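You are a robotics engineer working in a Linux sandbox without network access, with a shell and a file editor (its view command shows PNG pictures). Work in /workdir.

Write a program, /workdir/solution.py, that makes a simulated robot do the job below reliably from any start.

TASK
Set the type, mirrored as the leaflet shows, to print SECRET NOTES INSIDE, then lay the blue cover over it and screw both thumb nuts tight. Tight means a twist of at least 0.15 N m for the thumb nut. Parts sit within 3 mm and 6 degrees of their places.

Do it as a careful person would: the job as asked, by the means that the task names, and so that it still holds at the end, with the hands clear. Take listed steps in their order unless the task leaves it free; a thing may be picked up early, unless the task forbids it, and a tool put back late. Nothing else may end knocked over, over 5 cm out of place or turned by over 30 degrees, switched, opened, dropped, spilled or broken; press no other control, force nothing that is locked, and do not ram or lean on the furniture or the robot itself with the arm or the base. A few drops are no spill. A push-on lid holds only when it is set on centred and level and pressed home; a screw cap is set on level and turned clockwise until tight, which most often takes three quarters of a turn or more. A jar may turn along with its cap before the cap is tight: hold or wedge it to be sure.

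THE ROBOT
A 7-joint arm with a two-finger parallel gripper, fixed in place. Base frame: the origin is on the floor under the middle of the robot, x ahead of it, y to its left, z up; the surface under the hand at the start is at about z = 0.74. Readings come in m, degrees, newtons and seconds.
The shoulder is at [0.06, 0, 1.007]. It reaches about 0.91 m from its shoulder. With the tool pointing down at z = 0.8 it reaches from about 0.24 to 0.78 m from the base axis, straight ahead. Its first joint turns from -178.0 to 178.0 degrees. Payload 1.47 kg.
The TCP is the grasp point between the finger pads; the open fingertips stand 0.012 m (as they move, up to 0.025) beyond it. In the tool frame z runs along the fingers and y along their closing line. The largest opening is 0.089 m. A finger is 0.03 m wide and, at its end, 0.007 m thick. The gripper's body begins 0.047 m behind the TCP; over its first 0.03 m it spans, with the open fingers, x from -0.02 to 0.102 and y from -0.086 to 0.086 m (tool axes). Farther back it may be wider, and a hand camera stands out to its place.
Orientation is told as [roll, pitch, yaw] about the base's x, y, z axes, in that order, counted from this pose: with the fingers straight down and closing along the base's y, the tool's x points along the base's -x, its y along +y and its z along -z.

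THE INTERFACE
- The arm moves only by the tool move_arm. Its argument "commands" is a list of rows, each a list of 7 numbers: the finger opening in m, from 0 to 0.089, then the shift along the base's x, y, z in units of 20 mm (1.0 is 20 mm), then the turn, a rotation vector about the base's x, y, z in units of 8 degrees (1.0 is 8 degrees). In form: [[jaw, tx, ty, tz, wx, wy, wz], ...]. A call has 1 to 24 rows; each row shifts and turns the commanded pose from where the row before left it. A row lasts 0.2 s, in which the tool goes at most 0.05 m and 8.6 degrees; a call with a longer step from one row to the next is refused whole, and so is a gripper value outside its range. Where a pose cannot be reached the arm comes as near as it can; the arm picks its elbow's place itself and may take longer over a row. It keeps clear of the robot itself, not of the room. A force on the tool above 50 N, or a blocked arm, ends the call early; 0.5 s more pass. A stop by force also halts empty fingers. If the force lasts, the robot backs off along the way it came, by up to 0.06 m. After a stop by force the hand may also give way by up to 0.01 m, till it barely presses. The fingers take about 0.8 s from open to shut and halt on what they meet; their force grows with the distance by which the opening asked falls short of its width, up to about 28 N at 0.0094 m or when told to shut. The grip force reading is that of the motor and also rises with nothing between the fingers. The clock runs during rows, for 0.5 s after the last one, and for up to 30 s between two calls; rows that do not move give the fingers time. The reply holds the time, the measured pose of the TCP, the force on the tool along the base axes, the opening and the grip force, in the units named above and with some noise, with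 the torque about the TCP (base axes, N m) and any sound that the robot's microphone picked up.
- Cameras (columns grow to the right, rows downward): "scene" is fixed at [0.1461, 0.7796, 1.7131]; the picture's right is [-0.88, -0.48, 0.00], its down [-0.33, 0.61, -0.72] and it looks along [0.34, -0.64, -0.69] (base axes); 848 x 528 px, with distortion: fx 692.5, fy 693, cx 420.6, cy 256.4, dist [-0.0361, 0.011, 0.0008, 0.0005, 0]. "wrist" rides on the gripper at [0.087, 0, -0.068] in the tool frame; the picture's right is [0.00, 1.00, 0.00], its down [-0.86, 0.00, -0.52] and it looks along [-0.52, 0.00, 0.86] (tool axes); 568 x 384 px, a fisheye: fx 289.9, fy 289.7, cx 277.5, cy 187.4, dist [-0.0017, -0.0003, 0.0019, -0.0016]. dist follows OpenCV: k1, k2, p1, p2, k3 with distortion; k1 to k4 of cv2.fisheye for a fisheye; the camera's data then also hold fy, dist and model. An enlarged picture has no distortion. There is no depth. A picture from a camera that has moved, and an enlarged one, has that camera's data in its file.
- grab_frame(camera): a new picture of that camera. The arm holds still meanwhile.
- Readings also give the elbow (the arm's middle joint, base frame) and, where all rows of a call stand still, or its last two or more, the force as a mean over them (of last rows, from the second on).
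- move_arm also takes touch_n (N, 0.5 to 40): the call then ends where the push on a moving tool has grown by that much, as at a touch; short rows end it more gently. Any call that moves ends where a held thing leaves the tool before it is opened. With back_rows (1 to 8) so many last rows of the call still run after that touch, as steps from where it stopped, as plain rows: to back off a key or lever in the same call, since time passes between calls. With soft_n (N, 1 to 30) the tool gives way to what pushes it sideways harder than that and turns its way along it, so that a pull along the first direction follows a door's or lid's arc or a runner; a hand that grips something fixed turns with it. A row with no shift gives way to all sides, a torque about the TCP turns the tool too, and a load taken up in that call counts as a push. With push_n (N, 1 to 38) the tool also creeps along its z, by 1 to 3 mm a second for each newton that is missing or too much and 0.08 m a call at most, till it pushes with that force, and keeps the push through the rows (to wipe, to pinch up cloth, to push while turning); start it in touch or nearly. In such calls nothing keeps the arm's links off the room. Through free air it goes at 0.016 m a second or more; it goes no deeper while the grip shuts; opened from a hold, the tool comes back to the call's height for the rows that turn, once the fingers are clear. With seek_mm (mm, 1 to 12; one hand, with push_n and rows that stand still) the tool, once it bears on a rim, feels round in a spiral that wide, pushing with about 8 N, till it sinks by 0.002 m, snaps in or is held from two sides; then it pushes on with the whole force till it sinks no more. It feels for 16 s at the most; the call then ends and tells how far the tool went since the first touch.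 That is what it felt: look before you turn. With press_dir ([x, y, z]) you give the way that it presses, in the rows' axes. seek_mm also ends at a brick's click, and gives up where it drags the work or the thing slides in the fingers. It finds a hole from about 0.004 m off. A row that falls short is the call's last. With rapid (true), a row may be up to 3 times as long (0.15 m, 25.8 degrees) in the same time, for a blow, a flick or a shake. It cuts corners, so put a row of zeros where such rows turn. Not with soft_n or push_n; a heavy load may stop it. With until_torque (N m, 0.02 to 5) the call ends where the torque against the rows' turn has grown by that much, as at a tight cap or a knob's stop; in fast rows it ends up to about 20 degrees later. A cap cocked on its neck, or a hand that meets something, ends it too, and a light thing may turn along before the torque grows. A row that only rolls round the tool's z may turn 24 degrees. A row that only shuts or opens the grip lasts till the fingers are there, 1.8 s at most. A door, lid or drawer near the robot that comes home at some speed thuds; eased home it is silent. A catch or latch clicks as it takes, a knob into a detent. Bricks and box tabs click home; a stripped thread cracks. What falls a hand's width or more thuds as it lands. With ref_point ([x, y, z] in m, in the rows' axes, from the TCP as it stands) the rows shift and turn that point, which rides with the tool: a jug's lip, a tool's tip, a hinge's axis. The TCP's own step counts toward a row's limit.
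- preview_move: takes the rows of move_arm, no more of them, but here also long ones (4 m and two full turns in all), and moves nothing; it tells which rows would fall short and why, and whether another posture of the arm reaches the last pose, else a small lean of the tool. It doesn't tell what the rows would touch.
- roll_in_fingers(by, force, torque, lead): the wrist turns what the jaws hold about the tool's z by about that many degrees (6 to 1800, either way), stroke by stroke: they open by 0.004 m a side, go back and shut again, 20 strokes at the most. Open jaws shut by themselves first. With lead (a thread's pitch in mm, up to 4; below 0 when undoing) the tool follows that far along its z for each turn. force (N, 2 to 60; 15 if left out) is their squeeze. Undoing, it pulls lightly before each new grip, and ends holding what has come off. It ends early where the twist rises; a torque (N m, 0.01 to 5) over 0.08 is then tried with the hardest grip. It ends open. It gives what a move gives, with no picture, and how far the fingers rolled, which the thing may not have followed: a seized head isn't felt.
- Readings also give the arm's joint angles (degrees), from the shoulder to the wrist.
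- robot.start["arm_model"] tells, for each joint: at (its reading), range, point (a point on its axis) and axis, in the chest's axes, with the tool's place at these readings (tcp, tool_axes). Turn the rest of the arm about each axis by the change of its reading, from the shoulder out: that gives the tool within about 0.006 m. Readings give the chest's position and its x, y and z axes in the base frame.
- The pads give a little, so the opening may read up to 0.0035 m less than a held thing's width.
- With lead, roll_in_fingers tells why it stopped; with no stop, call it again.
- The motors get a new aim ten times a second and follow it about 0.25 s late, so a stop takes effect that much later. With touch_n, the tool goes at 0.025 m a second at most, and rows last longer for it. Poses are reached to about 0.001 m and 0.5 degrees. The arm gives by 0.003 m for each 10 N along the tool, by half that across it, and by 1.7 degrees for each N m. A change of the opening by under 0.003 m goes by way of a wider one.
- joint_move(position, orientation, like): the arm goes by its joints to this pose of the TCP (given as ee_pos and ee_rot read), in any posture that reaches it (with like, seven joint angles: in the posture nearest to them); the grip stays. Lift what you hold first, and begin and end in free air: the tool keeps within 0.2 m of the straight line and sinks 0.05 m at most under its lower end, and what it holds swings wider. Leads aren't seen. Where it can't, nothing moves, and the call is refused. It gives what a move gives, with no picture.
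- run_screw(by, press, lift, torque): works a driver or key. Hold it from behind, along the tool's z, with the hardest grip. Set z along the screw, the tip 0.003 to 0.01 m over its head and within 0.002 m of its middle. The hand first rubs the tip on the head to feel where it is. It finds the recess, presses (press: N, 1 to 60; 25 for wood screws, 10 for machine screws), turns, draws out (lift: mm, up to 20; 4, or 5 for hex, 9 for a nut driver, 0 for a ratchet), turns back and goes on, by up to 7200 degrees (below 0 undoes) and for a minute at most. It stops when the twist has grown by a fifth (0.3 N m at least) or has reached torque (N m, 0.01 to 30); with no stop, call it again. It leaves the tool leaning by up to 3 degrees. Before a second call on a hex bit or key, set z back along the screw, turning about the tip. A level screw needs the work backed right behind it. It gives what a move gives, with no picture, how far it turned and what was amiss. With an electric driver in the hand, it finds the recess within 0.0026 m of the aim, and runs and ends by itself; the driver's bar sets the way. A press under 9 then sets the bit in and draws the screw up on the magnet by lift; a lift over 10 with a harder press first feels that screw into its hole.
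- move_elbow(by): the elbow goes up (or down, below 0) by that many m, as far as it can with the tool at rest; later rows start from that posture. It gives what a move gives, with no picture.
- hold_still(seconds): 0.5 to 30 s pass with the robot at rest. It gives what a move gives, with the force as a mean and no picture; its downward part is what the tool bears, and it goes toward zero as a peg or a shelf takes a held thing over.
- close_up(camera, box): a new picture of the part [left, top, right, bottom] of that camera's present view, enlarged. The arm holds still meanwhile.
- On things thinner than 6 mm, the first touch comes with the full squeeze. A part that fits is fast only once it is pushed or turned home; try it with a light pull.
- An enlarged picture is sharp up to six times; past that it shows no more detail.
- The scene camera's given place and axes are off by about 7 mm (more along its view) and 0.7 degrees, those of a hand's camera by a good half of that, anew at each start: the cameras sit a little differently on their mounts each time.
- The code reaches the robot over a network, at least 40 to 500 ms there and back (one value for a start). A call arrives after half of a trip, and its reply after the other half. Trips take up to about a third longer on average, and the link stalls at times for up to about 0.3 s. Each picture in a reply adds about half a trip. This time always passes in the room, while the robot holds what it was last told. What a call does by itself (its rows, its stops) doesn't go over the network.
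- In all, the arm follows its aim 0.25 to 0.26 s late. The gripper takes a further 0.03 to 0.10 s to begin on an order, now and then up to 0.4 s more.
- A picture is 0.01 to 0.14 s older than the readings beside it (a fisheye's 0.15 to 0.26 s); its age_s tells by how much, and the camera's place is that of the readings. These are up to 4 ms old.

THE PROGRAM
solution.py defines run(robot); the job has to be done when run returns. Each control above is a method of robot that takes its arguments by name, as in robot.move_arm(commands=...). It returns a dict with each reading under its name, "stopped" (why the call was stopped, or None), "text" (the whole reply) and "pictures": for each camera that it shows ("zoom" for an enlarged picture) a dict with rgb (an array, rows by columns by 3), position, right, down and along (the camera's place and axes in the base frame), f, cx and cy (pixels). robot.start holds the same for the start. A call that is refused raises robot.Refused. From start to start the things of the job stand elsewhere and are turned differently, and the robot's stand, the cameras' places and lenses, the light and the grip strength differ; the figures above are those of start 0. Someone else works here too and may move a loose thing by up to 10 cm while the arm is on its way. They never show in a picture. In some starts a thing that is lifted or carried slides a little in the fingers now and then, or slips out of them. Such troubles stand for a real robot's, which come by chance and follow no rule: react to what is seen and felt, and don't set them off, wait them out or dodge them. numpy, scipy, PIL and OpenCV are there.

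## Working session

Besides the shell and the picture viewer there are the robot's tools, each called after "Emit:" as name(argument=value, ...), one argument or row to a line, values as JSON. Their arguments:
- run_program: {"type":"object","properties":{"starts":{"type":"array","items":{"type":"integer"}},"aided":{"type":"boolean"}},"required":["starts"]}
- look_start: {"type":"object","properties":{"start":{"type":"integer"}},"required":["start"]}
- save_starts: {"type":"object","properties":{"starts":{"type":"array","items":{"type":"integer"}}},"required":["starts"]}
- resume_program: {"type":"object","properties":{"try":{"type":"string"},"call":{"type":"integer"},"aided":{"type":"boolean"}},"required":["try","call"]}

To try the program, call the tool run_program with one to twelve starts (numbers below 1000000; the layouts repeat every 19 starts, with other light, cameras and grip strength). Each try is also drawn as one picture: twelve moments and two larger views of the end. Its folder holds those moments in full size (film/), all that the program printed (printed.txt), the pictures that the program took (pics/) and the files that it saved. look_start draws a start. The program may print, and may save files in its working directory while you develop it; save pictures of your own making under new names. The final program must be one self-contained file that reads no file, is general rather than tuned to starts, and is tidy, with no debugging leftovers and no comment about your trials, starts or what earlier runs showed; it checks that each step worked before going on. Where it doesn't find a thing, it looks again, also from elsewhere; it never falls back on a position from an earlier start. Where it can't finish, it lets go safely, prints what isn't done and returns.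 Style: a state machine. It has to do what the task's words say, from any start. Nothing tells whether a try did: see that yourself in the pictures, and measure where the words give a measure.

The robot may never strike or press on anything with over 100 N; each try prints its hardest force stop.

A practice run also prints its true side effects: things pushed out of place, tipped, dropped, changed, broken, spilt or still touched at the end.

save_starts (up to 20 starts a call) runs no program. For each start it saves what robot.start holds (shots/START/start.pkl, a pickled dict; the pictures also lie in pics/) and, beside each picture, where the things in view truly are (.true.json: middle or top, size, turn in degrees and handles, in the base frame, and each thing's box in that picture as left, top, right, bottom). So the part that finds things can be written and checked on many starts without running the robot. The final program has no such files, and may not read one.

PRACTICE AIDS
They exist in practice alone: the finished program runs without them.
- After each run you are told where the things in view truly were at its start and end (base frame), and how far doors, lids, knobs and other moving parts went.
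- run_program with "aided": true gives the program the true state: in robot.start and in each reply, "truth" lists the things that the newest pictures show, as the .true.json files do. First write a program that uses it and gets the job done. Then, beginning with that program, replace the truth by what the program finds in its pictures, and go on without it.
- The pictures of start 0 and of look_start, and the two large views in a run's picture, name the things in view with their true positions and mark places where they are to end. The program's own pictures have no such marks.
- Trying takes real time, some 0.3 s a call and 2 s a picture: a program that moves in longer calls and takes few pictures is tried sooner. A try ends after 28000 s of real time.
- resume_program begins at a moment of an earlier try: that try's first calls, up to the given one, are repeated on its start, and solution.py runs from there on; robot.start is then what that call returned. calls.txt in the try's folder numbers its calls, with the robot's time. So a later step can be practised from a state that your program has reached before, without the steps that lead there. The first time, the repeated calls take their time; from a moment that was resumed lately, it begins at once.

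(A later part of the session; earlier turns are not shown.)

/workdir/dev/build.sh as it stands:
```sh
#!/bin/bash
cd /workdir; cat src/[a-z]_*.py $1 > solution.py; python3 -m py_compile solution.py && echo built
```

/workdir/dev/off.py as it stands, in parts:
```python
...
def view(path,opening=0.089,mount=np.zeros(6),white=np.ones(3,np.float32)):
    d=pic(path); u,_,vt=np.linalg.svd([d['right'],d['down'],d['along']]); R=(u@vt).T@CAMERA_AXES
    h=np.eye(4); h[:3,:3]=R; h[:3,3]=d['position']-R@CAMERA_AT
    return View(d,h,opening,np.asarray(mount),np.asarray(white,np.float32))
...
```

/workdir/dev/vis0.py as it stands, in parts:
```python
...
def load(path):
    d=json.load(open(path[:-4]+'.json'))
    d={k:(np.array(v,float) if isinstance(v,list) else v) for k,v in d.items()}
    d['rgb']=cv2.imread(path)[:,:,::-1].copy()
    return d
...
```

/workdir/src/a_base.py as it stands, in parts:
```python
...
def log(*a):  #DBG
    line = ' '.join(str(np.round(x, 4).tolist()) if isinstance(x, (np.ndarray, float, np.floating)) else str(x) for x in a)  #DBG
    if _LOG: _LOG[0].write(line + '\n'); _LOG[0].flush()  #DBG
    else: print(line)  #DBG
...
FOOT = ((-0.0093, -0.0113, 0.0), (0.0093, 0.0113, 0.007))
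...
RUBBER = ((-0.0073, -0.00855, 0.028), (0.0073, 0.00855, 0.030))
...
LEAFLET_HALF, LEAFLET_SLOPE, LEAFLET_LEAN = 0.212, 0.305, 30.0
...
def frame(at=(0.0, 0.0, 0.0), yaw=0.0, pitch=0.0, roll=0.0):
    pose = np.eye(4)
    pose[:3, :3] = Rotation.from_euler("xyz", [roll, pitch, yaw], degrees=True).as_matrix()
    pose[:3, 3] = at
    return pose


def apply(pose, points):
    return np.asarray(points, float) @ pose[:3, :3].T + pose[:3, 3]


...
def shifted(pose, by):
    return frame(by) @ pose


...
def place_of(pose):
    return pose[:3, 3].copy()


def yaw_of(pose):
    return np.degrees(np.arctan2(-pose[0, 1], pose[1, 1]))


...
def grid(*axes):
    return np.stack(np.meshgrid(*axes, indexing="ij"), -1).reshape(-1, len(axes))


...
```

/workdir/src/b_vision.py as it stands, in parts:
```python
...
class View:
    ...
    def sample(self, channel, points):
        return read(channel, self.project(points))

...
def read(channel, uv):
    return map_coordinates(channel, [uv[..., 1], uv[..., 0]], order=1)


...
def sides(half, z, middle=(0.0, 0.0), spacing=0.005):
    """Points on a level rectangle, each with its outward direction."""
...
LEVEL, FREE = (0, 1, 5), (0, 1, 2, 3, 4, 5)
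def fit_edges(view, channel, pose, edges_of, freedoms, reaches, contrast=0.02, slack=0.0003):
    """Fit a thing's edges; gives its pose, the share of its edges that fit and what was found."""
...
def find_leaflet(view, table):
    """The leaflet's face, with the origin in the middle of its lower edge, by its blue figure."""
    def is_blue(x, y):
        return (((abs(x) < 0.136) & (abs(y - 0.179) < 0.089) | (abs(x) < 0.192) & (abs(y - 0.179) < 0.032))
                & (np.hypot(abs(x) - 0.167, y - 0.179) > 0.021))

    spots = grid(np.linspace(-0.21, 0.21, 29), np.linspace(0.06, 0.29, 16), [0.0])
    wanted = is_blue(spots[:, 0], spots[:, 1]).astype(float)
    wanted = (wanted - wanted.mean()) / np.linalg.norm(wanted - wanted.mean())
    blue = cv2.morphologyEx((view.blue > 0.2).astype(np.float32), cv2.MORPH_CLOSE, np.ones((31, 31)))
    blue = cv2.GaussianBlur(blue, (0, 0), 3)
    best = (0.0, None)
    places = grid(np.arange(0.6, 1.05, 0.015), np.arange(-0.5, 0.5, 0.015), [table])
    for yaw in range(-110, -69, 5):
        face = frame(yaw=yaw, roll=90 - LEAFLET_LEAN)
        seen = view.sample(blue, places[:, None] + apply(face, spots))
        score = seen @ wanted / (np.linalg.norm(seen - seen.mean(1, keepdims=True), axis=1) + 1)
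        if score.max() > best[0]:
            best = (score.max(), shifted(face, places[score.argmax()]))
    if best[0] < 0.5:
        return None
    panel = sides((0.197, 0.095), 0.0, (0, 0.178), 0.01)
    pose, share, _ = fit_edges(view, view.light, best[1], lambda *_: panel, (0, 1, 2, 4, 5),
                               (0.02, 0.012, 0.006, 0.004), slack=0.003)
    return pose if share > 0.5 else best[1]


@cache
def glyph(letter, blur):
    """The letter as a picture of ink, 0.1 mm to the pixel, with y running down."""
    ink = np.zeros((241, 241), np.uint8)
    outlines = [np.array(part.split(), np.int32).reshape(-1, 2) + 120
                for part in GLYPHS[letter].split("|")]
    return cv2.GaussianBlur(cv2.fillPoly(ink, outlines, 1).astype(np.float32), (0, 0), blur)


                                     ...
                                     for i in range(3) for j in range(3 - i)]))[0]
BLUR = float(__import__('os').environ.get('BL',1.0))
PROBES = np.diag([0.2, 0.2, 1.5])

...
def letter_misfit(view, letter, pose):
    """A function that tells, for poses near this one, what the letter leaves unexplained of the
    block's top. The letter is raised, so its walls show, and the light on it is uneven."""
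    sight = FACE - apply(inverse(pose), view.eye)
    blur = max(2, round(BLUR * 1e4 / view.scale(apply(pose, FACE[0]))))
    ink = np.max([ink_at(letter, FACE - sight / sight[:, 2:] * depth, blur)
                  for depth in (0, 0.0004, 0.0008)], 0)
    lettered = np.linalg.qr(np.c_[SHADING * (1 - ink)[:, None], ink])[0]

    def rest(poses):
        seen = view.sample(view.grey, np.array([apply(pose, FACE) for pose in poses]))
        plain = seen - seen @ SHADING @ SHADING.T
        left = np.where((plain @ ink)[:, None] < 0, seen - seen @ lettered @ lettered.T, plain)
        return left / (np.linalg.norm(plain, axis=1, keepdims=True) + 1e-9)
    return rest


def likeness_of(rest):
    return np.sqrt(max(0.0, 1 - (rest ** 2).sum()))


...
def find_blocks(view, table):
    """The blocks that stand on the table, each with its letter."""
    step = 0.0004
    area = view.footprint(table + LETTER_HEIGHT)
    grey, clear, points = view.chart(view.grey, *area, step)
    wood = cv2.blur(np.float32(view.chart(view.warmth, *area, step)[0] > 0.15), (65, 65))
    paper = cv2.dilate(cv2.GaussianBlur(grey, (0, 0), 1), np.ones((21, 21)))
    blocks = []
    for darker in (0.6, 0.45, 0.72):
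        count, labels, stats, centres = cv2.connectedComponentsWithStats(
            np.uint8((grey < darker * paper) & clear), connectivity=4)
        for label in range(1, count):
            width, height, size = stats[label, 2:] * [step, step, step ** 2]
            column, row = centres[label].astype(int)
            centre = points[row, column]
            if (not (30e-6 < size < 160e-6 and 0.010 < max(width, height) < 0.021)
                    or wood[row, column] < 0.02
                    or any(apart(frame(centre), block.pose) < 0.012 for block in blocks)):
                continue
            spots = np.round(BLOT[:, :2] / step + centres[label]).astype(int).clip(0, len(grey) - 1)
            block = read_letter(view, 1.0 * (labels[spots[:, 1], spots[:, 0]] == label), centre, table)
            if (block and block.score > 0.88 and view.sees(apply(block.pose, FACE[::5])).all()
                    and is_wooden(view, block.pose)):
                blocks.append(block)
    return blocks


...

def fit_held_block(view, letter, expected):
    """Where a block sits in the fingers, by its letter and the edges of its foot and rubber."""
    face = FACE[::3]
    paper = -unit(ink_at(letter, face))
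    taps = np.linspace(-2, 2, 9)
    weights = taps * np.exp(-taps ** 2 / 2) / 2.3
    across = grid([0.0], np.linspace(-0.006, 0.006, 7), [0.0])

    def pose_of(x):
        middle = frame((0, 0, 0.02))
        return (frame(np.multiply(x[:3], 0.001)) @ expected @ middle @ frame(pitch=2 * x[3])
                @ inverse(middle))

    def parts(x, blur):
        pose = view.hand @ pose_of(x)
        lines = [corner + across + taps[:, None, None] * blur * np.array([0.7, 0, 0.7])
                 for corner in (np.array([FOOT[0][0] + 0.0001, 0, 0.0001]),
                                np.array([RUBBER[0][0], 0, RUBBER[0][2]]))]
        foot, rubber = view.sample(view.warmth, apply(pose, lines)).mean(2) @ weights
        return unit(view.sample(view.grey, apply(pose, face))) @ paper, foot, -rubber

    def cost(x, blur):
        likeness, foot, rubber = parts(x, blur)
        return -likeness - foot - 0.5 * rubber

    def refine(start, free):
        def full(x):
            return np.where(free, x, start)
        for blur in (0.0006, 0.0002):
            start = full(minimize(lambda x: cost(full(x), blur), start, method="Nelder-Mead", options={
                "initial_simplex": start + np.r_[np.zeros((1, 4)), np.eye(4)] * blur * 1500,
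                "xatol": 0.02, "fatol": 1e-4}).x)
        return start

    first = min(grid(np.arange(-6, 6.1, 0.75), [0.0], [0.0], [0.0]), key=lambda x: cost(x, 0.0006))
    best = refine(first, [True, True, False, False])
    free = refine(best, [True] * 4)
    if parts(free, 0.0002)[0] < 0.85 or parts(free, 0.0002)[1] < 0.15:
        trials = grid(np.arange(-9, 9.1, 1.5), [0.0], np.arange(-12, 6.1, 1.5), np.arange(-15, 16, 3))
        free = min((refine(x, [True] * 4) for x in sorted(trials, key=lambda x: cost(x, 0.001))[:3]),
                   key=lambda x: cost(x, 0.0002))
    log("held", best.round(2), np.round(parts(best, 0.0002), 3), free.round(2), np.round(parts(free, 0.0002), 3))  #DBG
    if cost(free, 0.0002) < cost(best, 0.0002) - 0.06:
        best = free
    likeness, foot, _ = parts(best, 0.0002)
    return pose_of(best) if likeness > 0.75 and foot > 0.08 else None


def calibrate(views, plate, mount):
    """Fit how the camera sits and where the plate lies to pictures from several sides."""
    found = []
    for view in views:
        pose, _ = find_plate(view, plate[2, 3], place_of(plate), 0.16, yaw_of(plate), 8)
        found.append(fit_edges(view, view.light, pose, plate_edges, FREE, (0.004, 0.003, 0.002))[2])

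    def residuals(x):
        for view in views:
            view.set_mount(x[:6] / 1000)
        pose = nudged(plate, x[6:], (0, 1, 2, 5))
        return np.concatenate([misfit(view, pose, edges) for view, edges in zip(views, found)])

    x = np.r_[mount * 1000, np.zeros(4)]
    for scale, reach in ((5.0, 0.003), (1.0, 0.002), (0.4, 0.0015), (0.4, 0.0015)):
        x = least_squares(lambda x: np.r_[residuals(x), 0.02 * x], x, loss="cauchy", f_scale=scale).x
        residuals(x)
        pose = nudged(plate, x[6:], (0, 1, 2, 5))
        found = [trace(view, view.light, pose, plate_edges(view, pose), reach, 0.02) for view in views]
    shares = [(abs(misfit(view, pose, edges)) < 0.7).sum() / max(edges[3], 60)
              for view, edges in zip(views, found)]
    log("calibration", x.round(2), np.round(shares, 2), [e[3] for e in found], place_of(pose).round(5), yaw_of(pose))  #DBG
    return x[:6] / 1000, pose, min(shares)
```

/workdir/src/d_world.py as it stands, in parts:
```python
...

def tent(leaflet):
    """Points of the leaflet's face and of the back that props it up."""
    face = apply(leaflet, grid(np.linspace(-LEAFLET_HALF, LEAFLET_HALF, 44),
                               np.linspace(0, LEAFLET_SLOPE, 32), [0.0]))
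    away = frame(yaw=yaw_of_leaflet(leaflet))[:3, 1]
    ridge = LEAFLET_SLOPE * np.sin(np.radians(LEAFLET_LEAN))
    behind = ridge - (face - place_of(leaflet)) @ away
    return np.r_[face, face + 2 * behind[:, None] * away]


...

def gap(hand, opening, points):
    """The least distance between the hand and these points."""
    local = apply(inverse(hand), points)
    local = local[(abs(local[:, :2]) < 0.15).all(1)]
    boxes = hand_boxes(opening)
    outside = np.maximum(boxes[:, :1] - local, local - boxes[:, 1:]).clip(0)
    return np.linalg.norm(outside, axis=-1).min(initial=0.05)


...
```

```bash
cd /workdir && python3 - <<'E'
s=open('src/b_vision.py').read()
s=s.replace("BLUR = float(__import__('os').environ.get('BL',1.0))\n","").replace("BLUR * 1e4","1e4")
s=s.replace("block.score > 0.88","block.score > 0.89")
old=s[s.index('def fit_held_block('):s.index('def calibrate(')]
new='''def fit_held_block(view, letter, expected):
    """Where a block sits in the fingers, by its letter and the edges of its foot and rubber."""
    rest = letter_misfit(view, letter, view.hand @ expected)
    taps = np.linspace(-2, 2, 9)
    weights = taps * np.exp(-taps ** 2 / 2) / 2.3
    across = grid([0.0], np.linspace(-0.006, 0.006, 7), [0.0])
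    middle = expected @ frame((0, 0, 0.02))

    def pose_of(x):
        return shifted(middle @ frame(pitch=2 * x[3]), 0.001 * x[:3]) @ frame((0, 0, -0.02))

    def parts(x, blur=0.0002):
        pose = view.hand @ pose_of(x)
        lines = [corner + across + taps[:, None, None] * blur * np.array([0.7, 0, 0.7])
                 for corner in (np.array([FOOT[0][0] + 0.0001, 0, 0.0001]),
                                np.array([RUBBER[0][0], 0, RUBBER[0][2]]))]
        foot, rubber = view.sample(view.warmth, apply(pose, lines)).mean(2) @ weights
        return likeness_of(rest([pose])), foot, -rubber

    def cost(x, blur=0.0002):
        return -np.dot(parts(x, blur), (1, 1, 0.5))

    def refine(start, count):
        for blur in (0.0006, 0.0002):
            simplex = start[:count] + np.r_[np.zeros((1, count)), np.eye(count)] * blur * 1500
            found = minimize(lambda x: cost(np.r_[x, start[count:]], blur), start[:count],
                             method="Nelder-Mead",
                             options={"initial_simplex": simplex, "xatol": 0.02, "fatol": 1e-4})
            start = np.r_[found.x, start[count:]]
        return start

    def fits(x):
        likeness, foot, _ = parts(x)
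        return likeness > 0.8 and foot > 0.08

    along = grid(np.arange(-6, 6.1, 0.75), [0.0], [0.0], [0.0])
    firm = refine(min(along, key=lambda x: cost(x, 0.0006)), 2)
    slid = refine(firm, 4)
    if not fits(slid):
        trials = grid(np.arange(-9, 9.1, 1.5), [0.0], np.arange(-12, 6.1, 1.5), np.arange(-15, 16, 3))
        slid = min((refine(x, 4) for x in sorted(trials, key=lambda x: cost(x, 0.001))[:3]), key=cost)
    log("held", firm.round(2), np.round(parts(firm), 3), slid.round(2), np.round(parts(slid), 3))  #DBG
    best = slid if cost(slid) < cost(firm) - 0.06 else firm
    return pose_of(best) if fits(best) else None


'''
s=s.replace(old,new)
s=s.replace('''    best = (0.0, None)
    places =''','''    best = (0.5, None)
    slope = frame(roll=90 - LEAFLET_LEAN)
    places =''')
old=s[s.index("        face = frame(yaw=yaw, roll=90"):s.index("@cache\ndef glyph")]
new='''        seen = view.sample(blue, places[:, None] + apply(frame(yaw=yaw) @ slope, spots))
        score = seen @ wanted / (np.linalg.norm(seen - seen.mean(1, keepdims=True), axis=1) + 1)
        if score.max() > best[0]:
            best = (score.max(), frame(places[score.argmax()], yaw))
    if best[1] is None:
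        return None
    panel = apply(slope, sides((0.197, 0.095), 0.0, (0, 0.178), 0.01))
    pose, share, _ = fit_edges(view, view.light, best[1], lambda *_: panel, LEVEL,
                               (0.02, 0.012, 0.006, 0.004), slack=0.003)
    log("leaflet fit", place_of(pose), yaw_of(pose), share)  #DBG
    return pose if share > 0.5 else best[1]


'''
s=s.replace(old,new)
s=s.replace('''"""The leaflet's face, with the origin in the middle of its lower edge, by its blue figure."""''','''"""The middle of the leaflet's lower edge, by its blue figure and the panel around that."""''')
open('src/b_vision.py','w').write(s)
s=open('src/d_world.py').read()
old=s[s.index("def tent("):s.index("def gap(")]
new='''def tent(leaflet):
    """Points of the leaflet's face and of the back that props it up."""
    face = apply(frame(roll=90 - LEAFLET_LEAN), grid(np.linspace(-LEAFLET_HALF, LEAFLET_HALF, 44),
                                                     np.linspace(0, LEAFLET_SLOPE, 32), [0.0]))
    return apply(leaflet, np.r_[face, face * [1, -1, 1] + [0, 2 * face[:, 1].max(), 0]])


'''
s=s.replace(old,new)
open('src/d_world.py','w').write(s)
s=open('src/e_job.py').read()
s=s.replace("yaw_of_leaflet","yaw_of")
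open('src/e_job.py','w').write(s)
E
cat > dev/t17.py <<'E'
from off import *
m=np.array([2.4,0.31,-8.23,-4.42,-5.59,-8.06])/1000; w=[1.035,1.017,0.947]
for n in ('085','100'):
    v=view(f'runs/010_start0/pics/{n}_zoom.png',0.019,m,w); t=time.time()
    print(fit_held_block(v,'S',frame((0.004,0,-0.038)))[:3,3],time.time()-t)
for n in ('004','023'):
    v=view(f'runs/010_start0/pics/{n}_wrist.png',0.089,m*(n>'010'),w); find_leaflet(v,0.74)
E
python3 dev/t17.py; grep -h -i leaflet shots/0/pics/*true.json | head -3; python3 - <<'E'
import json,glob
for f in glob.glob('/workdir/shots/0/*/*scene*true.json')+glob.glob('/workdir/shots/0/*scene*true.json'):
    for t in json.load(open(f)):
        if 'leaf' in str(t).lower(): print(t)
E
```

```text
held [-0.76, 0.27, 0.0, 0.0] [0.909, 0.205, 0.118] [-0.78, 0.3, 0.05, 0.24] [0.924, 0.216, 0.123]
[ 0.00324067  0.0002664  -0.038     ] 0.22321081161499023
held [-1.29, 0.2, 0.0, 0.0] [0.901, 0.206, 0.101] [-1.31, 0.26, 0.07, 0.31] [0.925, 0.225, 0.117]
[ 0.00270949  0.00019859 -0.038     ] 0.23086023330688477
leaflet fit [0.8288, 0.0437, 0.74] -86.2709 0.6806
leaflet fit [0.8339, 0.0394, 0.74] -86.6626 0.7722
```

```bash
cd /workdir && dev/build.sh
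```

```text
built
```

Emit:
run_program(
  starts=[0,1,2],
)

```text
start 0: the program ran to its end; ended at 363 s after 174 calls; force stops 0; side effects: none; picture: runs/011_start0/film.png
truly, at the start (base frame, m): type block middle [0.598, -0.277, 0.756], turned 78.0 degrees; type block middle [0.784, -0.298, 0.756], turned -27.0 degrees; type block middle [0.314, 0.116, 0.756], turned 59.0 degrees; type block middle [0.737, -0.199, 0.756], turned 88.0 degrees; type block middle [0.561, -0.201, 0.756], turned -162.0 degrees; type block middle [0.53, 0.168, 0.756], turned -27.0 degrees; type block middle [0.59, -0.415, 0.756], turned 105.0 degrees; type block middle [0.634, -0.183, 0.756], turned 121.0 degrees; type block middle [0.651, 0.155, 0.756], turned -9.0 degrees; type block middle [0.681, 0.26, 0.756], turned -79.0 degrees; type block middle [0.517, -0.286, 0.756], turned -123.0 degrees; type block middle [0.596, 0.161, 0.756], turned 16.0 degrees; type block middle [0.631, -0.325, 0.756], turned 61.0 degrees; type block middle [0.596, 0.338, 0.756], turned -25.0 degrees; type block middle [0.418, -0.056, 0.756], turned -143.0 degrees; type block middle [0.479, 0.176, 0.756], turned -101.0 degrees
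truly, at the end (base frame, m): type block middle [0.601, -0.077, 0.764], turned -91.0 degrees; type block middle [0.602, -0.033, 0.764], turned -92.0 degrees; type block middle [0.603, -0.011, 0.764], turned -90.0 degrees; type block middle [0.602, -0.055, 0.764], turned -91.0 degrees; type block middle [0.603, 0.033, 0.764], turned -91.0 degrees; type block middle [0.59, -0.415, 0.756], turned 105.0 degrees; type block middle [0.634, -0.183, 0.756], turned 121.0 degrees; type block middle [0.651, 0.155, 0.756], turned -9.0 degrees; type block middle [0.603, 0.011, 0.764], turned -91.0 degrees; type block middle [0.517, -0.286, 0.756], turned -123.0 degrees; type block middle [0.596, 0.161, 0.756], turned 16.0 degrees; type block middle [0.631, -0.325, 0.756], turned 61.0 degrees; type block middle [0.596, 0.338, 0.756], turned -25.0 degrees; type block middle [0.418, -0.056, 0.756], turned -143.0 degrees; type block middle [0.479, 0.176, 0.756], turned -101.0 degrees; type block middle [0.74, 0.304, 0.756], turned 161.0 degrees
Stopped: a block does not stand in its cell

start 1: the program ran to its end; ended at 278 s after 147 calls; force stops 0; side effects: wj type is still touched; picture: runs/011_start1/film.png
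truly, at the start (base frame, m): type block middle [0.404, 0.146, 0.756], turned 100.0 degrees; type block middle [0.438, -0.154, 0.756], turned -156.0 degrees; type block middle [0.759, 0.241, 0.756], turned 105.0 degrees; type block middle [0.548, -0.144, 0.756], turned -85.0 degrees; type block middle [0.594, -0.118, 0.756], turned -54.0 degrees; type block middle [0.543, 0.409, 0.756], turned -39.0 degrees; type block middle [0.377, -0.135, 0.756], turned -151.0 degrees; type block middle [0.655, -0.111, 0.756], turned -17.0 degrees; type block middle [0.496, 0.365, 0.756], turned -31.0 degrees; type block middle [0.768, 0.296, 0.756], turned -72.0 degrees; type block middle [0.766, -0.167, 0.756], turned 56.0 degrees; type block middle [0.402, -0.072, 0.756], turned -94.0 degrees; type block middle [0.741, -0.089, 0.756], turned 2.0 degrees; type block middle [0.433, 0.251, 0.756], turned -111.0 degrees; type block middle [0.65, 0.432, 0.756], turned -128.0 degrees; type block middle [0.429, 0.194, 0.756], turned 41.0 degrees
truly, at the end (base frame, m): type block middle [0.531, 0.043, 0.814], turned -128.0 degrees; type block middle [0.438, -0.154, 0.756], turned -156.0 degrees; type block middle [0.759, 0.241, 0.756], turned 105.0 degrees; type block middle [0.548, -0.144, 0.756], turned -85.0 degrees; type block middle [0.594, -0.118, 0.756], turned -54.0 degrees; type block middle [0.543, 0.409, 0.756], turned -39.0 degrees; type block middle [0.377, -0.135, 0.756], turned -151.0 degrees; type block middle [0.655, -0.111, 0.756], turned -17.0 degrees; type block middle [0.496, 0.365, 0.756], turned -31.0 degrees; type block middle [0.768, 0.296, 0.756], turned -72.0 degrees; type block middle [0.766, -0.167, 0.756], turned 56.0 degrees; type block middle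 [0.402, -0.072, 0.756], turned -94.0 degrees; type block middle [0.741, -0.089, 0.756], turned 2.0 degrees; type block middle [0.433, 0.251, 0.756], turned -111.0 degrees; type block middle [0.65, 0.432, 0.756], turned -128.0 degrees; type block middle [0.429, 0.194, 0.756], turned 41.0 degrees
Stopped: could not put down S

start 2: the program ran to its end; ended at 842 s after 446 calls; force stops 0; side effects: wj type is still touched; picture: runs/011_start2/film.png
truly, at the start (base frame, m): type block middle [0.435, -0.256, 0.756], turned -33.0 degrees; type block middle [0.745, 0.042, 0.756], turned 71.0 degrees; type block middle [0.362, 0.422, 0.756], turned -45.0 degrees; type block middle [0.383, 0.039, 0.756], turned 155.0 degrees; type block middle [0.744, -0.01, 0.756], turned -126.0 degrees; type block middle [0.51, 0.283, 0.756], turned -49.0 degrees; type block middle [0.718, -0.11, 0.756], turned -131.0 degrees; type block middle [0.689, -0.21, 0.756], turned 9.0 degrees; type block middle [0.405, 0.181, 0.756], turned 130.0 degrees; type block middle [0.382, 0.278, 0.756], turned 163.0 degrees; type block middle [0.548, -0.091, 0.756], turned 88.0 degrees; type block middle [0.591, 0.236, 0.756], turned -61.0 degrees; type block middle [0.353, 0.088, 0.756], turned 165.0 degrees; type block middle [0.631, 0.439, 0.756], turned -58.0 degrees; type block middle [0.733, 0.25, 0.756], turned -171.0 degrees; type block middle [0.356, 0.215, 0.756], turned -3.0 degrees
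truly, at the end (base frame, m): type block middle [0.389, 0.074, 0.756], turned -167.0 degrees; type block middle [0.515, 0.096, 0.764], turned -90.0 degrees; type block middle [0.552, 0.064, 0.764], turned -90.0 degrees; type block middle [0.552, 0.085, 0.764], turned -90.0 degrees; type block middle [0.552, 0.041, 0.764], turned -90.0 degrees; type block middle [0.515, 0.075, 0.764], turned -91.0 degrees; type block middle [0.796, -0.159, 0.756], turned -131.0 degrees; type block middle [0.514, 0.052, 0.764], turned -90.0 degrees; type block middle [0.552, 0.129, 0.764], turned -90.0 degrees; type block middle [0.552, 0.107, 0.764], turned -90.0 degrees; type block middle [0.552, 0.02, 0.764], turned -90.0 degrees; type block middle [0.591, 0.236, 0.756], turned -61.0 degrees; type block middle [0.515, 0.031, 0.764], turned -90.0 degrees; type block middle [0.631, 0.439, 0.756], turned -58.0 degrees; type block middle [0.733, 0.25, 0.756], turned -171.0 degrees; type block middle [0.356, 0.215, 0.756], turned -3.0 degrees
Stopped: could not set S
```

```bash
cd /workdir; cat > dev/lg.sh <<'E'
#!/bin/bash
# condensed log: dev/lg.sh run  [from-line]
sed 's/np.float64//g; s/np.int64//g' runs/$1/log.txt | grep -v '^   #' | grep -v '^seen' | awk '{printf "%s | ", $0} /^STATE choose/{printf "\n"} END{print ""}' | sed 's/STATE //g' | cut -c1-${2:-900}
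E
chmod +x dev/lg.sh; dev/lg.sh 011_start0 | tail -n +2; echo; dev/lg.sh 011_start1 | tail -n +2 | head -8
```

```text
fetch 113 ('S', [0.5966, -0.2776, 0.7399], 78) | grasp [0.5968, -0.2806, 0.7779] 78.3935 -0.0 True | set_block 121 ('S', [0.5976, -0.2767, 0.7399], 78) | held [-0.68, -0.1, 0.0, 0.0] [0.836, 0.22, 0.067] [-1.15, -0.03, 0.63, 0.28] [0.897, 0.245, 0.11] | plate [569.9612, -21.0724] -89.5202 share 0.8088 67 68 | aim error [0.1752, -0.893, 0.5551] | insert [0.2752, -0.693, 9.1551] | seek [-0.7248, 2.207, 1.1551] | check_block 153 ('S', [0.5976, -0.2767, 0.7399], 78) | plate [569.3582, -20.6858] -89.6453 share 0.6923 78 78 | in cell 0 S [-0.7055, -0.2899] 0.8436 0.9444 | choose 155 ('S', [0.5976, -0.2767, 0.7399], 78) | 
fetch 155 ('E', [0.5603, -0.201, 0.7399], -162) | grasp [0.5639, -0.2, 0.7779] -162.1222 -0.0 True | set_block 164 ('E', [0.5601, -0.2013, 0.7399], -162) | dropped 166 ('E', [0.5601, -0.2013, 0.7399], -162) | DROPPED E | look_around 167 ('E', [0.5874, -0.1152, 0.8394], -123) | choose 172 ('E', [0.5874, -0.1152, 0.8394], -123) | 
fetch 172 ('E', [0.5619, -0.1852, 0.7399], -155) | grasp [0.5651, -0.1835, 0.7779] -154.943 -0.0 True | set_block 180 ('E', [0.5615, -0.1852, 0.7399], -155) | held [-1.1, -0.35, 0.0, 0.0] [0.801, 0.224, 0.098] [0.27, -0.36, -1.5, 0.73] [0.838, 0.23, 0.112] | plate [569.6937, -20.7091] -89.5716 share 0.6604 53 53 | aim error [-0.1682, -0.0367, 0.2995] | insert [-0.2682, 0.4633, 6.3995] | seek [-4.8682, -0.9367, 0.3995] | check_block 208 ('E', [0.5615, -0.1852, 0.7399], -155) | plate [566.3404, -21.8668] -90.6631 share 0.6463 81 82 | in cell 1 E [-0.446, -0.2413] 1.1486 0.9407 | choose 209 ('E', [0.5615, -0.1852, 0.7399], -155) | 
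fetch 209 ('C', [0.3139, 0.1149, 0.7399], 60) | grasp [0.3116, 0.1123, 0.7779] 58.975 -0.0 True | set_block 221 ('C', [0.3137, 0.1157, 0.7399], 59) | held [0.57, -0.28, 0.0, 0.0] [0.878, 0.096, 0.131] [-0.74, -0.4, 1.12, 0.19] [0.888, 0.198, 0.13] | plate [565.9738, -21.9333] -90.683 share 0.7636 52 55 | aim error [0.5139, 0.0614, -0.1603] | insert [0.6139, 1.5614, 7.5397] | seek [-1.7861, 1.9614, 1.1397] | check_block 251 ('C', [0.3137, 0.1157, 0.7399], 59) | plate [564.6667, -22.076] -90.9903 share 0.7532 64 77 | in cell 2 C [-0.4519, 0.3322] 0.7226 0.9459 | choose 253 ('C', [0.3137, 0.1157, 0.7399], 59) | 
fetch 253 ('R', [0.7367, -0.1987, 0.7399], 89) | grasp [0.7361, -0.2032, 0.7779] 88.4262 -0.0 True | set_block 261 ('R', [0.7362, -0.1992, 0.7399], 88) | held [-1.61, -0.19, 0.0, 0.0] [0.785, 0.208, 0.129] [1.43, -0.18, -3.43, 1.1] [0.868, 0.207, 0.087] | plate [565.9066, -22.5339] -90.7376 share 0.7561 34 41 | aim error [0.1855, 0.1531, 0.3106] | insert [0.1855, -0.1469, 6.3106] | seek [-0.5145, -0.2469, -0.7894] | check_block 283 ('R', [0.7362, -0.1992, 0.7399], 88) | plate [566.3985, -21.9128] -90.8652 share 0.7143 54 70 | in cell 3 R [-0.3766, -0.7879] 0.4624 0.9406 | choose 285 ('R', [0.7362, -0.1992, 0.7399], 88) | 
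fetch 285 ('E', [0.6801, 0.2596, 0.7399], -79) | grasp [0.6806, 0.2637, 0.7779] -78.7545 -0.0 True | set_block 292 ('E', [0.6814, 0.2598, 0.7399], -79) | held [-0.3, -0.05, 0.0, 0.0] [0.783, 0.214, 0.109] [-0.75, -0.04, 0.58, 0.14] [0.801, 0.228, 0.144] | park 301 ('E', [0.6814, 0.2598, 0.7399], -79) | choose 312 ('E', [0.45, 0.015, 0.7399], -178) | 
fetch 312 ('E', [0.45, 0.015, 0.7399], -178) | grasp [0.4549, 0.0146, 0.7779] -177.5505 -0.0 True | set_block 319 ('E', [0.4509, 0.0145, 0.7399], -178) | held [-0.76, -0.23, 0.0, 0.0] [0.796, 0.184, 0.092] [0.35, -0.21, -1.16, 0.78] [0.841, 0.199, 0.129] | plate [565.9688, -22.2911] -90.8126 share 0.6923 26 26 | aim error [0.0824, -0.0611, 0.3636] | insert [-0.2176, 0.1389, -1.1364] | check_block 334 ('E', [0.4509, 0.0145, 0.7399], -178) | plate [564.7797, -22.2027] -91.3839 share 0.566 52 53 | in cell 4 E [-0.7574, 0.4668] 0.7339 0.9418 | choose 336 ('E', [0.4509, 0.0145, 0.7399], -178) | 
fetch 336 ('T', [0.5289, 0.1679, 0.7399], -27) | grasp [0.5262, 0.1697, 0.7779] -26.5856 -0.0 True | set_block 343 ('T', [0.5298, 0.1679, 0.7399], -27) | held [0.11, -0.13, 0.0, 0.0] [0.775, 0.162, 0.061] [1.38, -0.08, -1.35, 1.02] [0.864, 0.2, 0.121] | plate [564.5704, -22.5035] -91.5927 share 0.4667 13 15 | plate [565.3042, -21.5841] -90.9538 share 0.9595 72 74 | set_block 357 ('T', [0.5298, 0.1679, 0.7399], -27) | held [-0.55, -0.17, 0.0, 0.0] [0.854, 0.208, 0.136] [-0.1, -0.1, -0.48, 0.07] [0.863, 0.214, 0.135] | plate [564.48, -22.7623] -91.9609 share 0.5333 12 15 | aim error [0.2392, -0.5261, -0.3809] | insert [0.1392, -0.3261, 6.6191] | seek [-0.4608, 1.6739, -1.2809] | check_block 378 ('T', [0.5298, 0.1679, 0.7399], -27) | plate [564.8856, -22.5057] -91.8434 share 0.5 38 38 | in cell 5 T [-1.7445, -0.3005] 0.6954 0.9221 | 

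fetch 104 ('S', [0.4036, 0.1483, 0.7404], 100) | grasp [0.4048, 0.1427, 0.7784] 100.2002 -0.0 True | set_block 112 ('S', [0.4041, 0.1467, 0.7404], 100) | held [-1.77, -0.65, 0.0, 0.0] [0.679, 0.182, 0.195] [0.6, 0.32, 8.9, 8.69] [1.0, 0.055, 0.016] | park 125 ('S', [0.4041, 0.1467, 0.7404], 100) | choose 136 ('S', [0.45, 0.06, 0.7404], -171) | 
fetch 136 ('S', [0.45, 0.06, 0.7404], -171) | grasp [0.4553, 0.062, 0.7784] -170.7164 -0.0 True | set_block 144 ('S', [0.4513, 0.0613, 0.7404], -171) | held [-0.64, -0.79, 0.0, 0.0] [0.718, 0.096, 0.041] [8.38, 0.78, -0.34, 15.58] [1.0, 0.014, 0.04] | park 153 ('S', [0.4513, 0.0613, 0.7404], -171) | choose 164 ('S', [0.45, 0.06, 0.7404], -171) | 
fetch 164 ('S', [0.45, 0.06, 0.7404], -171) | grasp [0.453, 0.0612, 0.7784] -171.386 -0.0 True | set_block 172 ('S', [0.4491, 0.0606, 0.7404], -171) | held [-0.11, -0.64, 0.0, 0.0] [0.648, 0.132, 0.127] [9.56, 2.35, 1.42, 9.83] [1.0, 0.028, 0.069] | park 182 ('S', [0.4491, 0.0606, 0.7404], -171) | choose 193 ('S', [0.45, 0.06, 0.7404], -171) | 
fetch 193 ('S', [0.45, 0.06, 0.7404], -171) | grasp [0.453, 0.0623, 0.7784] -170.8224 -0.0 True | set_block 201 ('S', [0.449, 0.0616, 0.7404], -171) | park 201 ('S', [0.449, 0.0616, 0.7404], -171) | choose 209 ('S', [0.45, 0.075, 0.7404], -169) | 
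fetch 209 ('S', [0.45, 0.075, 0.7404], -169) | grasp [0.4556, 0.0752, 0.7784] -168.7008 -0.0 True | set_block 217 ('S', [0.4517, 0.0744, 0.7404], -169) | held [-1.03, -0.49, 0.0, 0.0] [0.67, 0.161, 0.138] [9.7, 0.05, 0.47, 13.61] [1.0, 0.022, 0.027] | park 226 ('S', [0.4517, 0.0744, 0.7404], -169) | choose 236 ('S', [0.45, 0.06, 0.7404], -171) | 
fetch 236 ('S', [0.45, 0.06, 0.7404], -171) | grasp [0.4538, 0.0614, 0.7784] -170.9113 -0.0 True | set_block 244 ('S', [0.4499, 0.0608, 0.7404], -171) | held [-0.99, -0.66, 0.0, 0.0] [0.651, 0.168, 0.163] [4.26, 0.5, 4.17, 12.12] [1.0, 0.022, 0.053] | park 252 ('S', [0.4499, 0.0608, 0.7404], -171) | choose 261 ('S', [0.45, 0.06, 0.7404], -171) | 
fetch 261 ('S', [0.45, 0.06, 0.7404], -171) | grasp [0.4545, 0.0611, 0.7784] -171.3898 -0.0 True | set_block 268 ('S', [0.4506, 0.0605, 0.7404], -171) | held [-0.57, -0.6, 0.0, 0.0] [0.716, 0.106, 0.04] [5.82, 1.42, 2.0, 14.89] [1.0, 0.022, 0.036] | park 277 ('S', [0.4506, 0.0605, 0.7404], -171) | choose 285 ('S', [0.45, 0.06, 0.7404], -171) | 
fetch 285 ('S', [0.45, 0.06, 0.7404], -171) | grasp [0.4526, 0.061, 0.7784] -171.1251 -0.0 True | set_block 292 ('S', [0.4486, 0.0604, 0.7404], -171) | park 292 ('S', [0.4486, 0.0604, 0.7404], -171) | choose 300 ('S', [0.45, 0.06, 0.7404], -171) | 
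```

```bash
cd /workdir && sed 's/np.float64//g; s/np.int64//g' runs/011_start0/log.txt | awk '/STATE set_block 121/{f=1} f{print; n++} n>46{exit}' | cut -c1-260; ls runs/011_start0/pics | grep png | sed -n 24,60p | tr '\n' ' '; head -c 600 shots/0/pics/000_scene.true.json
```

```text
STATE set_block 121 ('S', [0.5976, -0.2767, 0.7399], 78)
   #47 t 111.9 [0.6046, -0.0995, 0.839] [0.1, -0.1, -119.4] F [0.2, 0.4, 0.2] Tz 0.0 w 0.0195 q [-35, 27, 28, 106, -16, 50, -60]
   #48 t 113.5 [0.6066, -0.0668, 0.8402] [0.1, -0.2, -90.1] F [0.4, 0.6, 1.0] Tz 0.0 w 0.0195 q [-36, 28, 33, 107, -19, 51, -84]
   #49 t 116.2 [0.6055, -0.064, 0.8051] [0.1, -0.1, -89.6] F [1.6, -0.3, -0.5] Tz 0.01 w 0.0195 q [-35, 31, 31, 108, -22, 46, -82]
   #50 picture opening 0.0195
held [-0.68, -0.1, 0.0, 0.0] [0.836, 0.22, 0.067] [-1.15, -0.03, 0.63, 0.28] [0.897, 0.245, 0.11]
plate [569.9612, -21.0724] -89.5202 share 0.8088 67 68
   #51 t 118.6 [0.6081, -0.0719, 0.7938] [0.1, -0.1, -89.6] F [0.4, 0.1, 0.8] Tz -0.03 w 0.0195 q [-35, 33, 30, 108, -23, 46, -83]
   #52 t 119.7 [0.6069, -0.0726, 0.7951] [-0.2, -0.7, -89.2] F [0.3, -0.1, 0.4] Tz -0.02 w 0.0195 q [-34, 32, 30, 108, -23, 46, -83]
   #53 t 120.7 [0.608, -0.0715, 0.7942] [-0.2, -0.6, -89.7] F [0.0, -0.1, -0.7] Tz 0.02 w 0.0195 q [-34, 33, 30, 107, -23, 46, -82]
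   #54 t 121.8 [0.6071, -0.0717, 0.7937] [-0.2, -0.6, -89.7] F [-0.2, -0.1, -0.5] Tz 0.02 w 0.0195 q [-34, 33, 30, 108, -23, 46, -82]
   #55 t 122.8 [0.6076, -0.0731, 0.795] [0.2, -0.4, -89.2] F [0.1, -0.6, 0.0] Tz -0.02 w 0.0195 q [-35, 32, 30, 108, -23, 45, -83]
aim error [0.1752, -0.893, 0.5551]
   #56 t 124.1 [0.6077, -0.0729, 0.7946] [0.2, -0.4, -89.2] F [-0.1, 0.4, 0.1] Tz 0.04 w 0.0195 q [-35, 32, 30, 108, -23, 45, -83] stopped in row 2: the force on the tool changed by as much as was asked; the commanded pose now lies on the row's line, as far al
insert [0.2752, -0.693, 9.1551]
   #57 t 130.5 [0.6067, -0.07, 0.7866] [0.0, -1.1, -89.4] F [-0.5, -0.7, 0.5] Tz 0.02 w 0.0195 q [-34, 33, 29, 108, -24, 44, -82] the tool went since the first touch: [-0.0015, 0.0026, -0.0078] stopped in row 3: it sank and bears again, or is held from two sid
seek [-0.7248, 2.207, 1.1551]
   #58 t 131.8 [0.6068, -0.07, 0.7866] [0.1, -1.1, -89.4] F [0.0, -0.5, -0.1] Tz -0.01 w 0.0249 q [-34, 33, 29, 108, -24, 44, -82]
   #59 t 133.2 [0.6064, -0.0702, 0.836] [0.1, -1.1, -89.4] F [0.7, -0.1, 0.2] Tz 0.02 w 0.0249 q [-35, 28, 32, 107, -20, 50, -84]
STATE check_block 153 ('S', [0.5976, -0.2767, 0.7399], 78)
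   #60 picture opening 0.0249
plate [569.3582, -20.6858] -89.6453 share 0.6923 78 78
in cell 0 S [-0.7055, -0.2899] 0.8436 0.9444
STATE choose 155 ('S', [0.5976, -0.2767, 0.7399], 78)
STATE fetch 155 ('E', [0.5603, -0.201, 0.7399], -162)
   #61 t 137.2 [0.5644, -0.1996, 0.8412] [0.1, 0.0, -162.0] F [0.3, -0.4, 0.2] Tz 0.02 w 0.0329 q [-36, 23, 16, 110, -8, 48, -34]
   #62 picture opening 0.0329
seen [('E', 0.5601, -0.2013, (-162.1), 0.97)]
grasp [0.5639, -0.2, 0.7779] -162.1222 -0.0 True
   #63 t 141.4 [0.5647, -0.2005, 0.7805] [0.1, 0.0, -161.9] F [0.5, 0.4, 0.9] Tz -0.01 w 0.0329 q [-35, 30, 14, 111, -11, 41, -32]
   #64 t 142.5 [0.5649, -0.2005, 0.7786] [0.1, 0.0, -162.4] F [-1.3, 0.5, -0.3] Tz -0.03 w 0.0329 q [-35, 30, 14, 111, -11, 40, -32]
   #65 t 143.9 [0.5649, -0.2005, 0.7787] [0.1, 0.0, -162.4] F [0.6, -0.1, 0.5] Tz 0.04 w 0.0187 q [-35, 30, 14, 111, -11, 40, -32]
STATE set_block 164 ('E', [0.5601, -0.2013, 0.7399], -162)
   #66 t 146.5 [0.5874, -0.1152, 0.8394] [0.0, -0.1, -123.4] F [0.1, 0.3, 0.1] Tz 0.0 w 0.0 q [-36, 24, 26, 110, -14, 49, -59] stopped in row 9: the held thing left the tool; the commanded pose is now the measured one
STATE dropped 166 ('E', [0.5601, -0.2013, 0.7399], -162)
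DROPPED E
   #67 t 147.7 [0.5868, -0.1179, 0.8392] [0.0, -0.2, -123.7] F [0.0, 0.4, 0.9] Tz 0.0 w 0.0 q [-36, 24, 26, 110, -14, 49, -59]
STATE look_around 167 ('E', [0.5874, -0.1152, 0.8394], -123)
   #68 t 150.8 [0.5163, -0.1151, 0.9706] [0.1, 25.0, 179.8] F [0.0, -0.3, -0.5] Tz 0.01 w 0.0888 q [-43, -16, 27, 140, 26, 33, -35]
   #69 picture opening 0.0888
seen [('S', 0.5175, -0.2874, (-123.1), 0.979), ('R', 0.7367, -0.1987, (88.9), 0.984), ('E', 0.5619, -0.1852, (-154.9), 0.983), ('O', 0.6334, -0.183, (121.5), 0.979), ('I', 0.4172, -0.0566, (37.2), 0.989), ('nut', 0.4979, -0.1746, (-0.0), 0.986)]
STATE choose 172 ('E', [0.5874, -0.1152, 0.8394], -123)
STATE fetch 172 ('E', [0.5619, -0.1852, 0.7399], -155)
   #70 t 155.1 [0.566, -0.1837, 0.8436] [-0.2, 0.0, -154.8] F [0.4, 0.4, -0.2] Tz 0.04 w 0.0331 q [-43, 23, 25, 110, -13, 49, -36]
   #71 picture opening 0.0331
seen [('E', 0.5615, -0.1852, (-154.9), 0.972)]
grasp [0.5651, -0.1835, 0.7779] -154.943 -0.0 True
057_zoom.png 065_zoom.png 077_zoom.png 079_zoom.png 088_zoom.png 090_zoom.png 097_zoom.png 106_zoom.png 110_zoom.png 118_zoom.png 129_zoom.png 133_zoom.png 140_zoom.png 150_zoom.png 152_zoom.png 160_zoom.png 167_zoom.png 173_zoom.png 180_zoom.png 182_zoom.png 190_zoom.png 193_zoom.png 197_zoom.png 207_zoom.png {"time_s": 0.0, "things": [{"name": "type block", "centre": [0.598, -0.277, 0.756], "size": [0.019, 0.023, 0.032], "yaw": 78.0, "tilt": 0, "foot_top_z": [0.74, 0.771], "box": [466, 205, 481, 223]}, {"name": "type block", "centre": [0.784, -0.298, 0.756], "size": [0.019, 0.023, 0.032], "yaw": -27.0, "tilt": 0, "foot_top_z": [0.74, 0.771], "box": [397, 174, 410, 191]}, {"name": "type block", "centre": [0.314, 0.116, 0.756], "size": [0.019, 0.023, 0.032], "yaw": 59.0, "tilt": 0, "foot_top_z": [0.74, 0.771], "box":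 [514, 393, 531, 416]}, {"name": "type block", "centre": [0.737, -0.199, 0.756], "si
```

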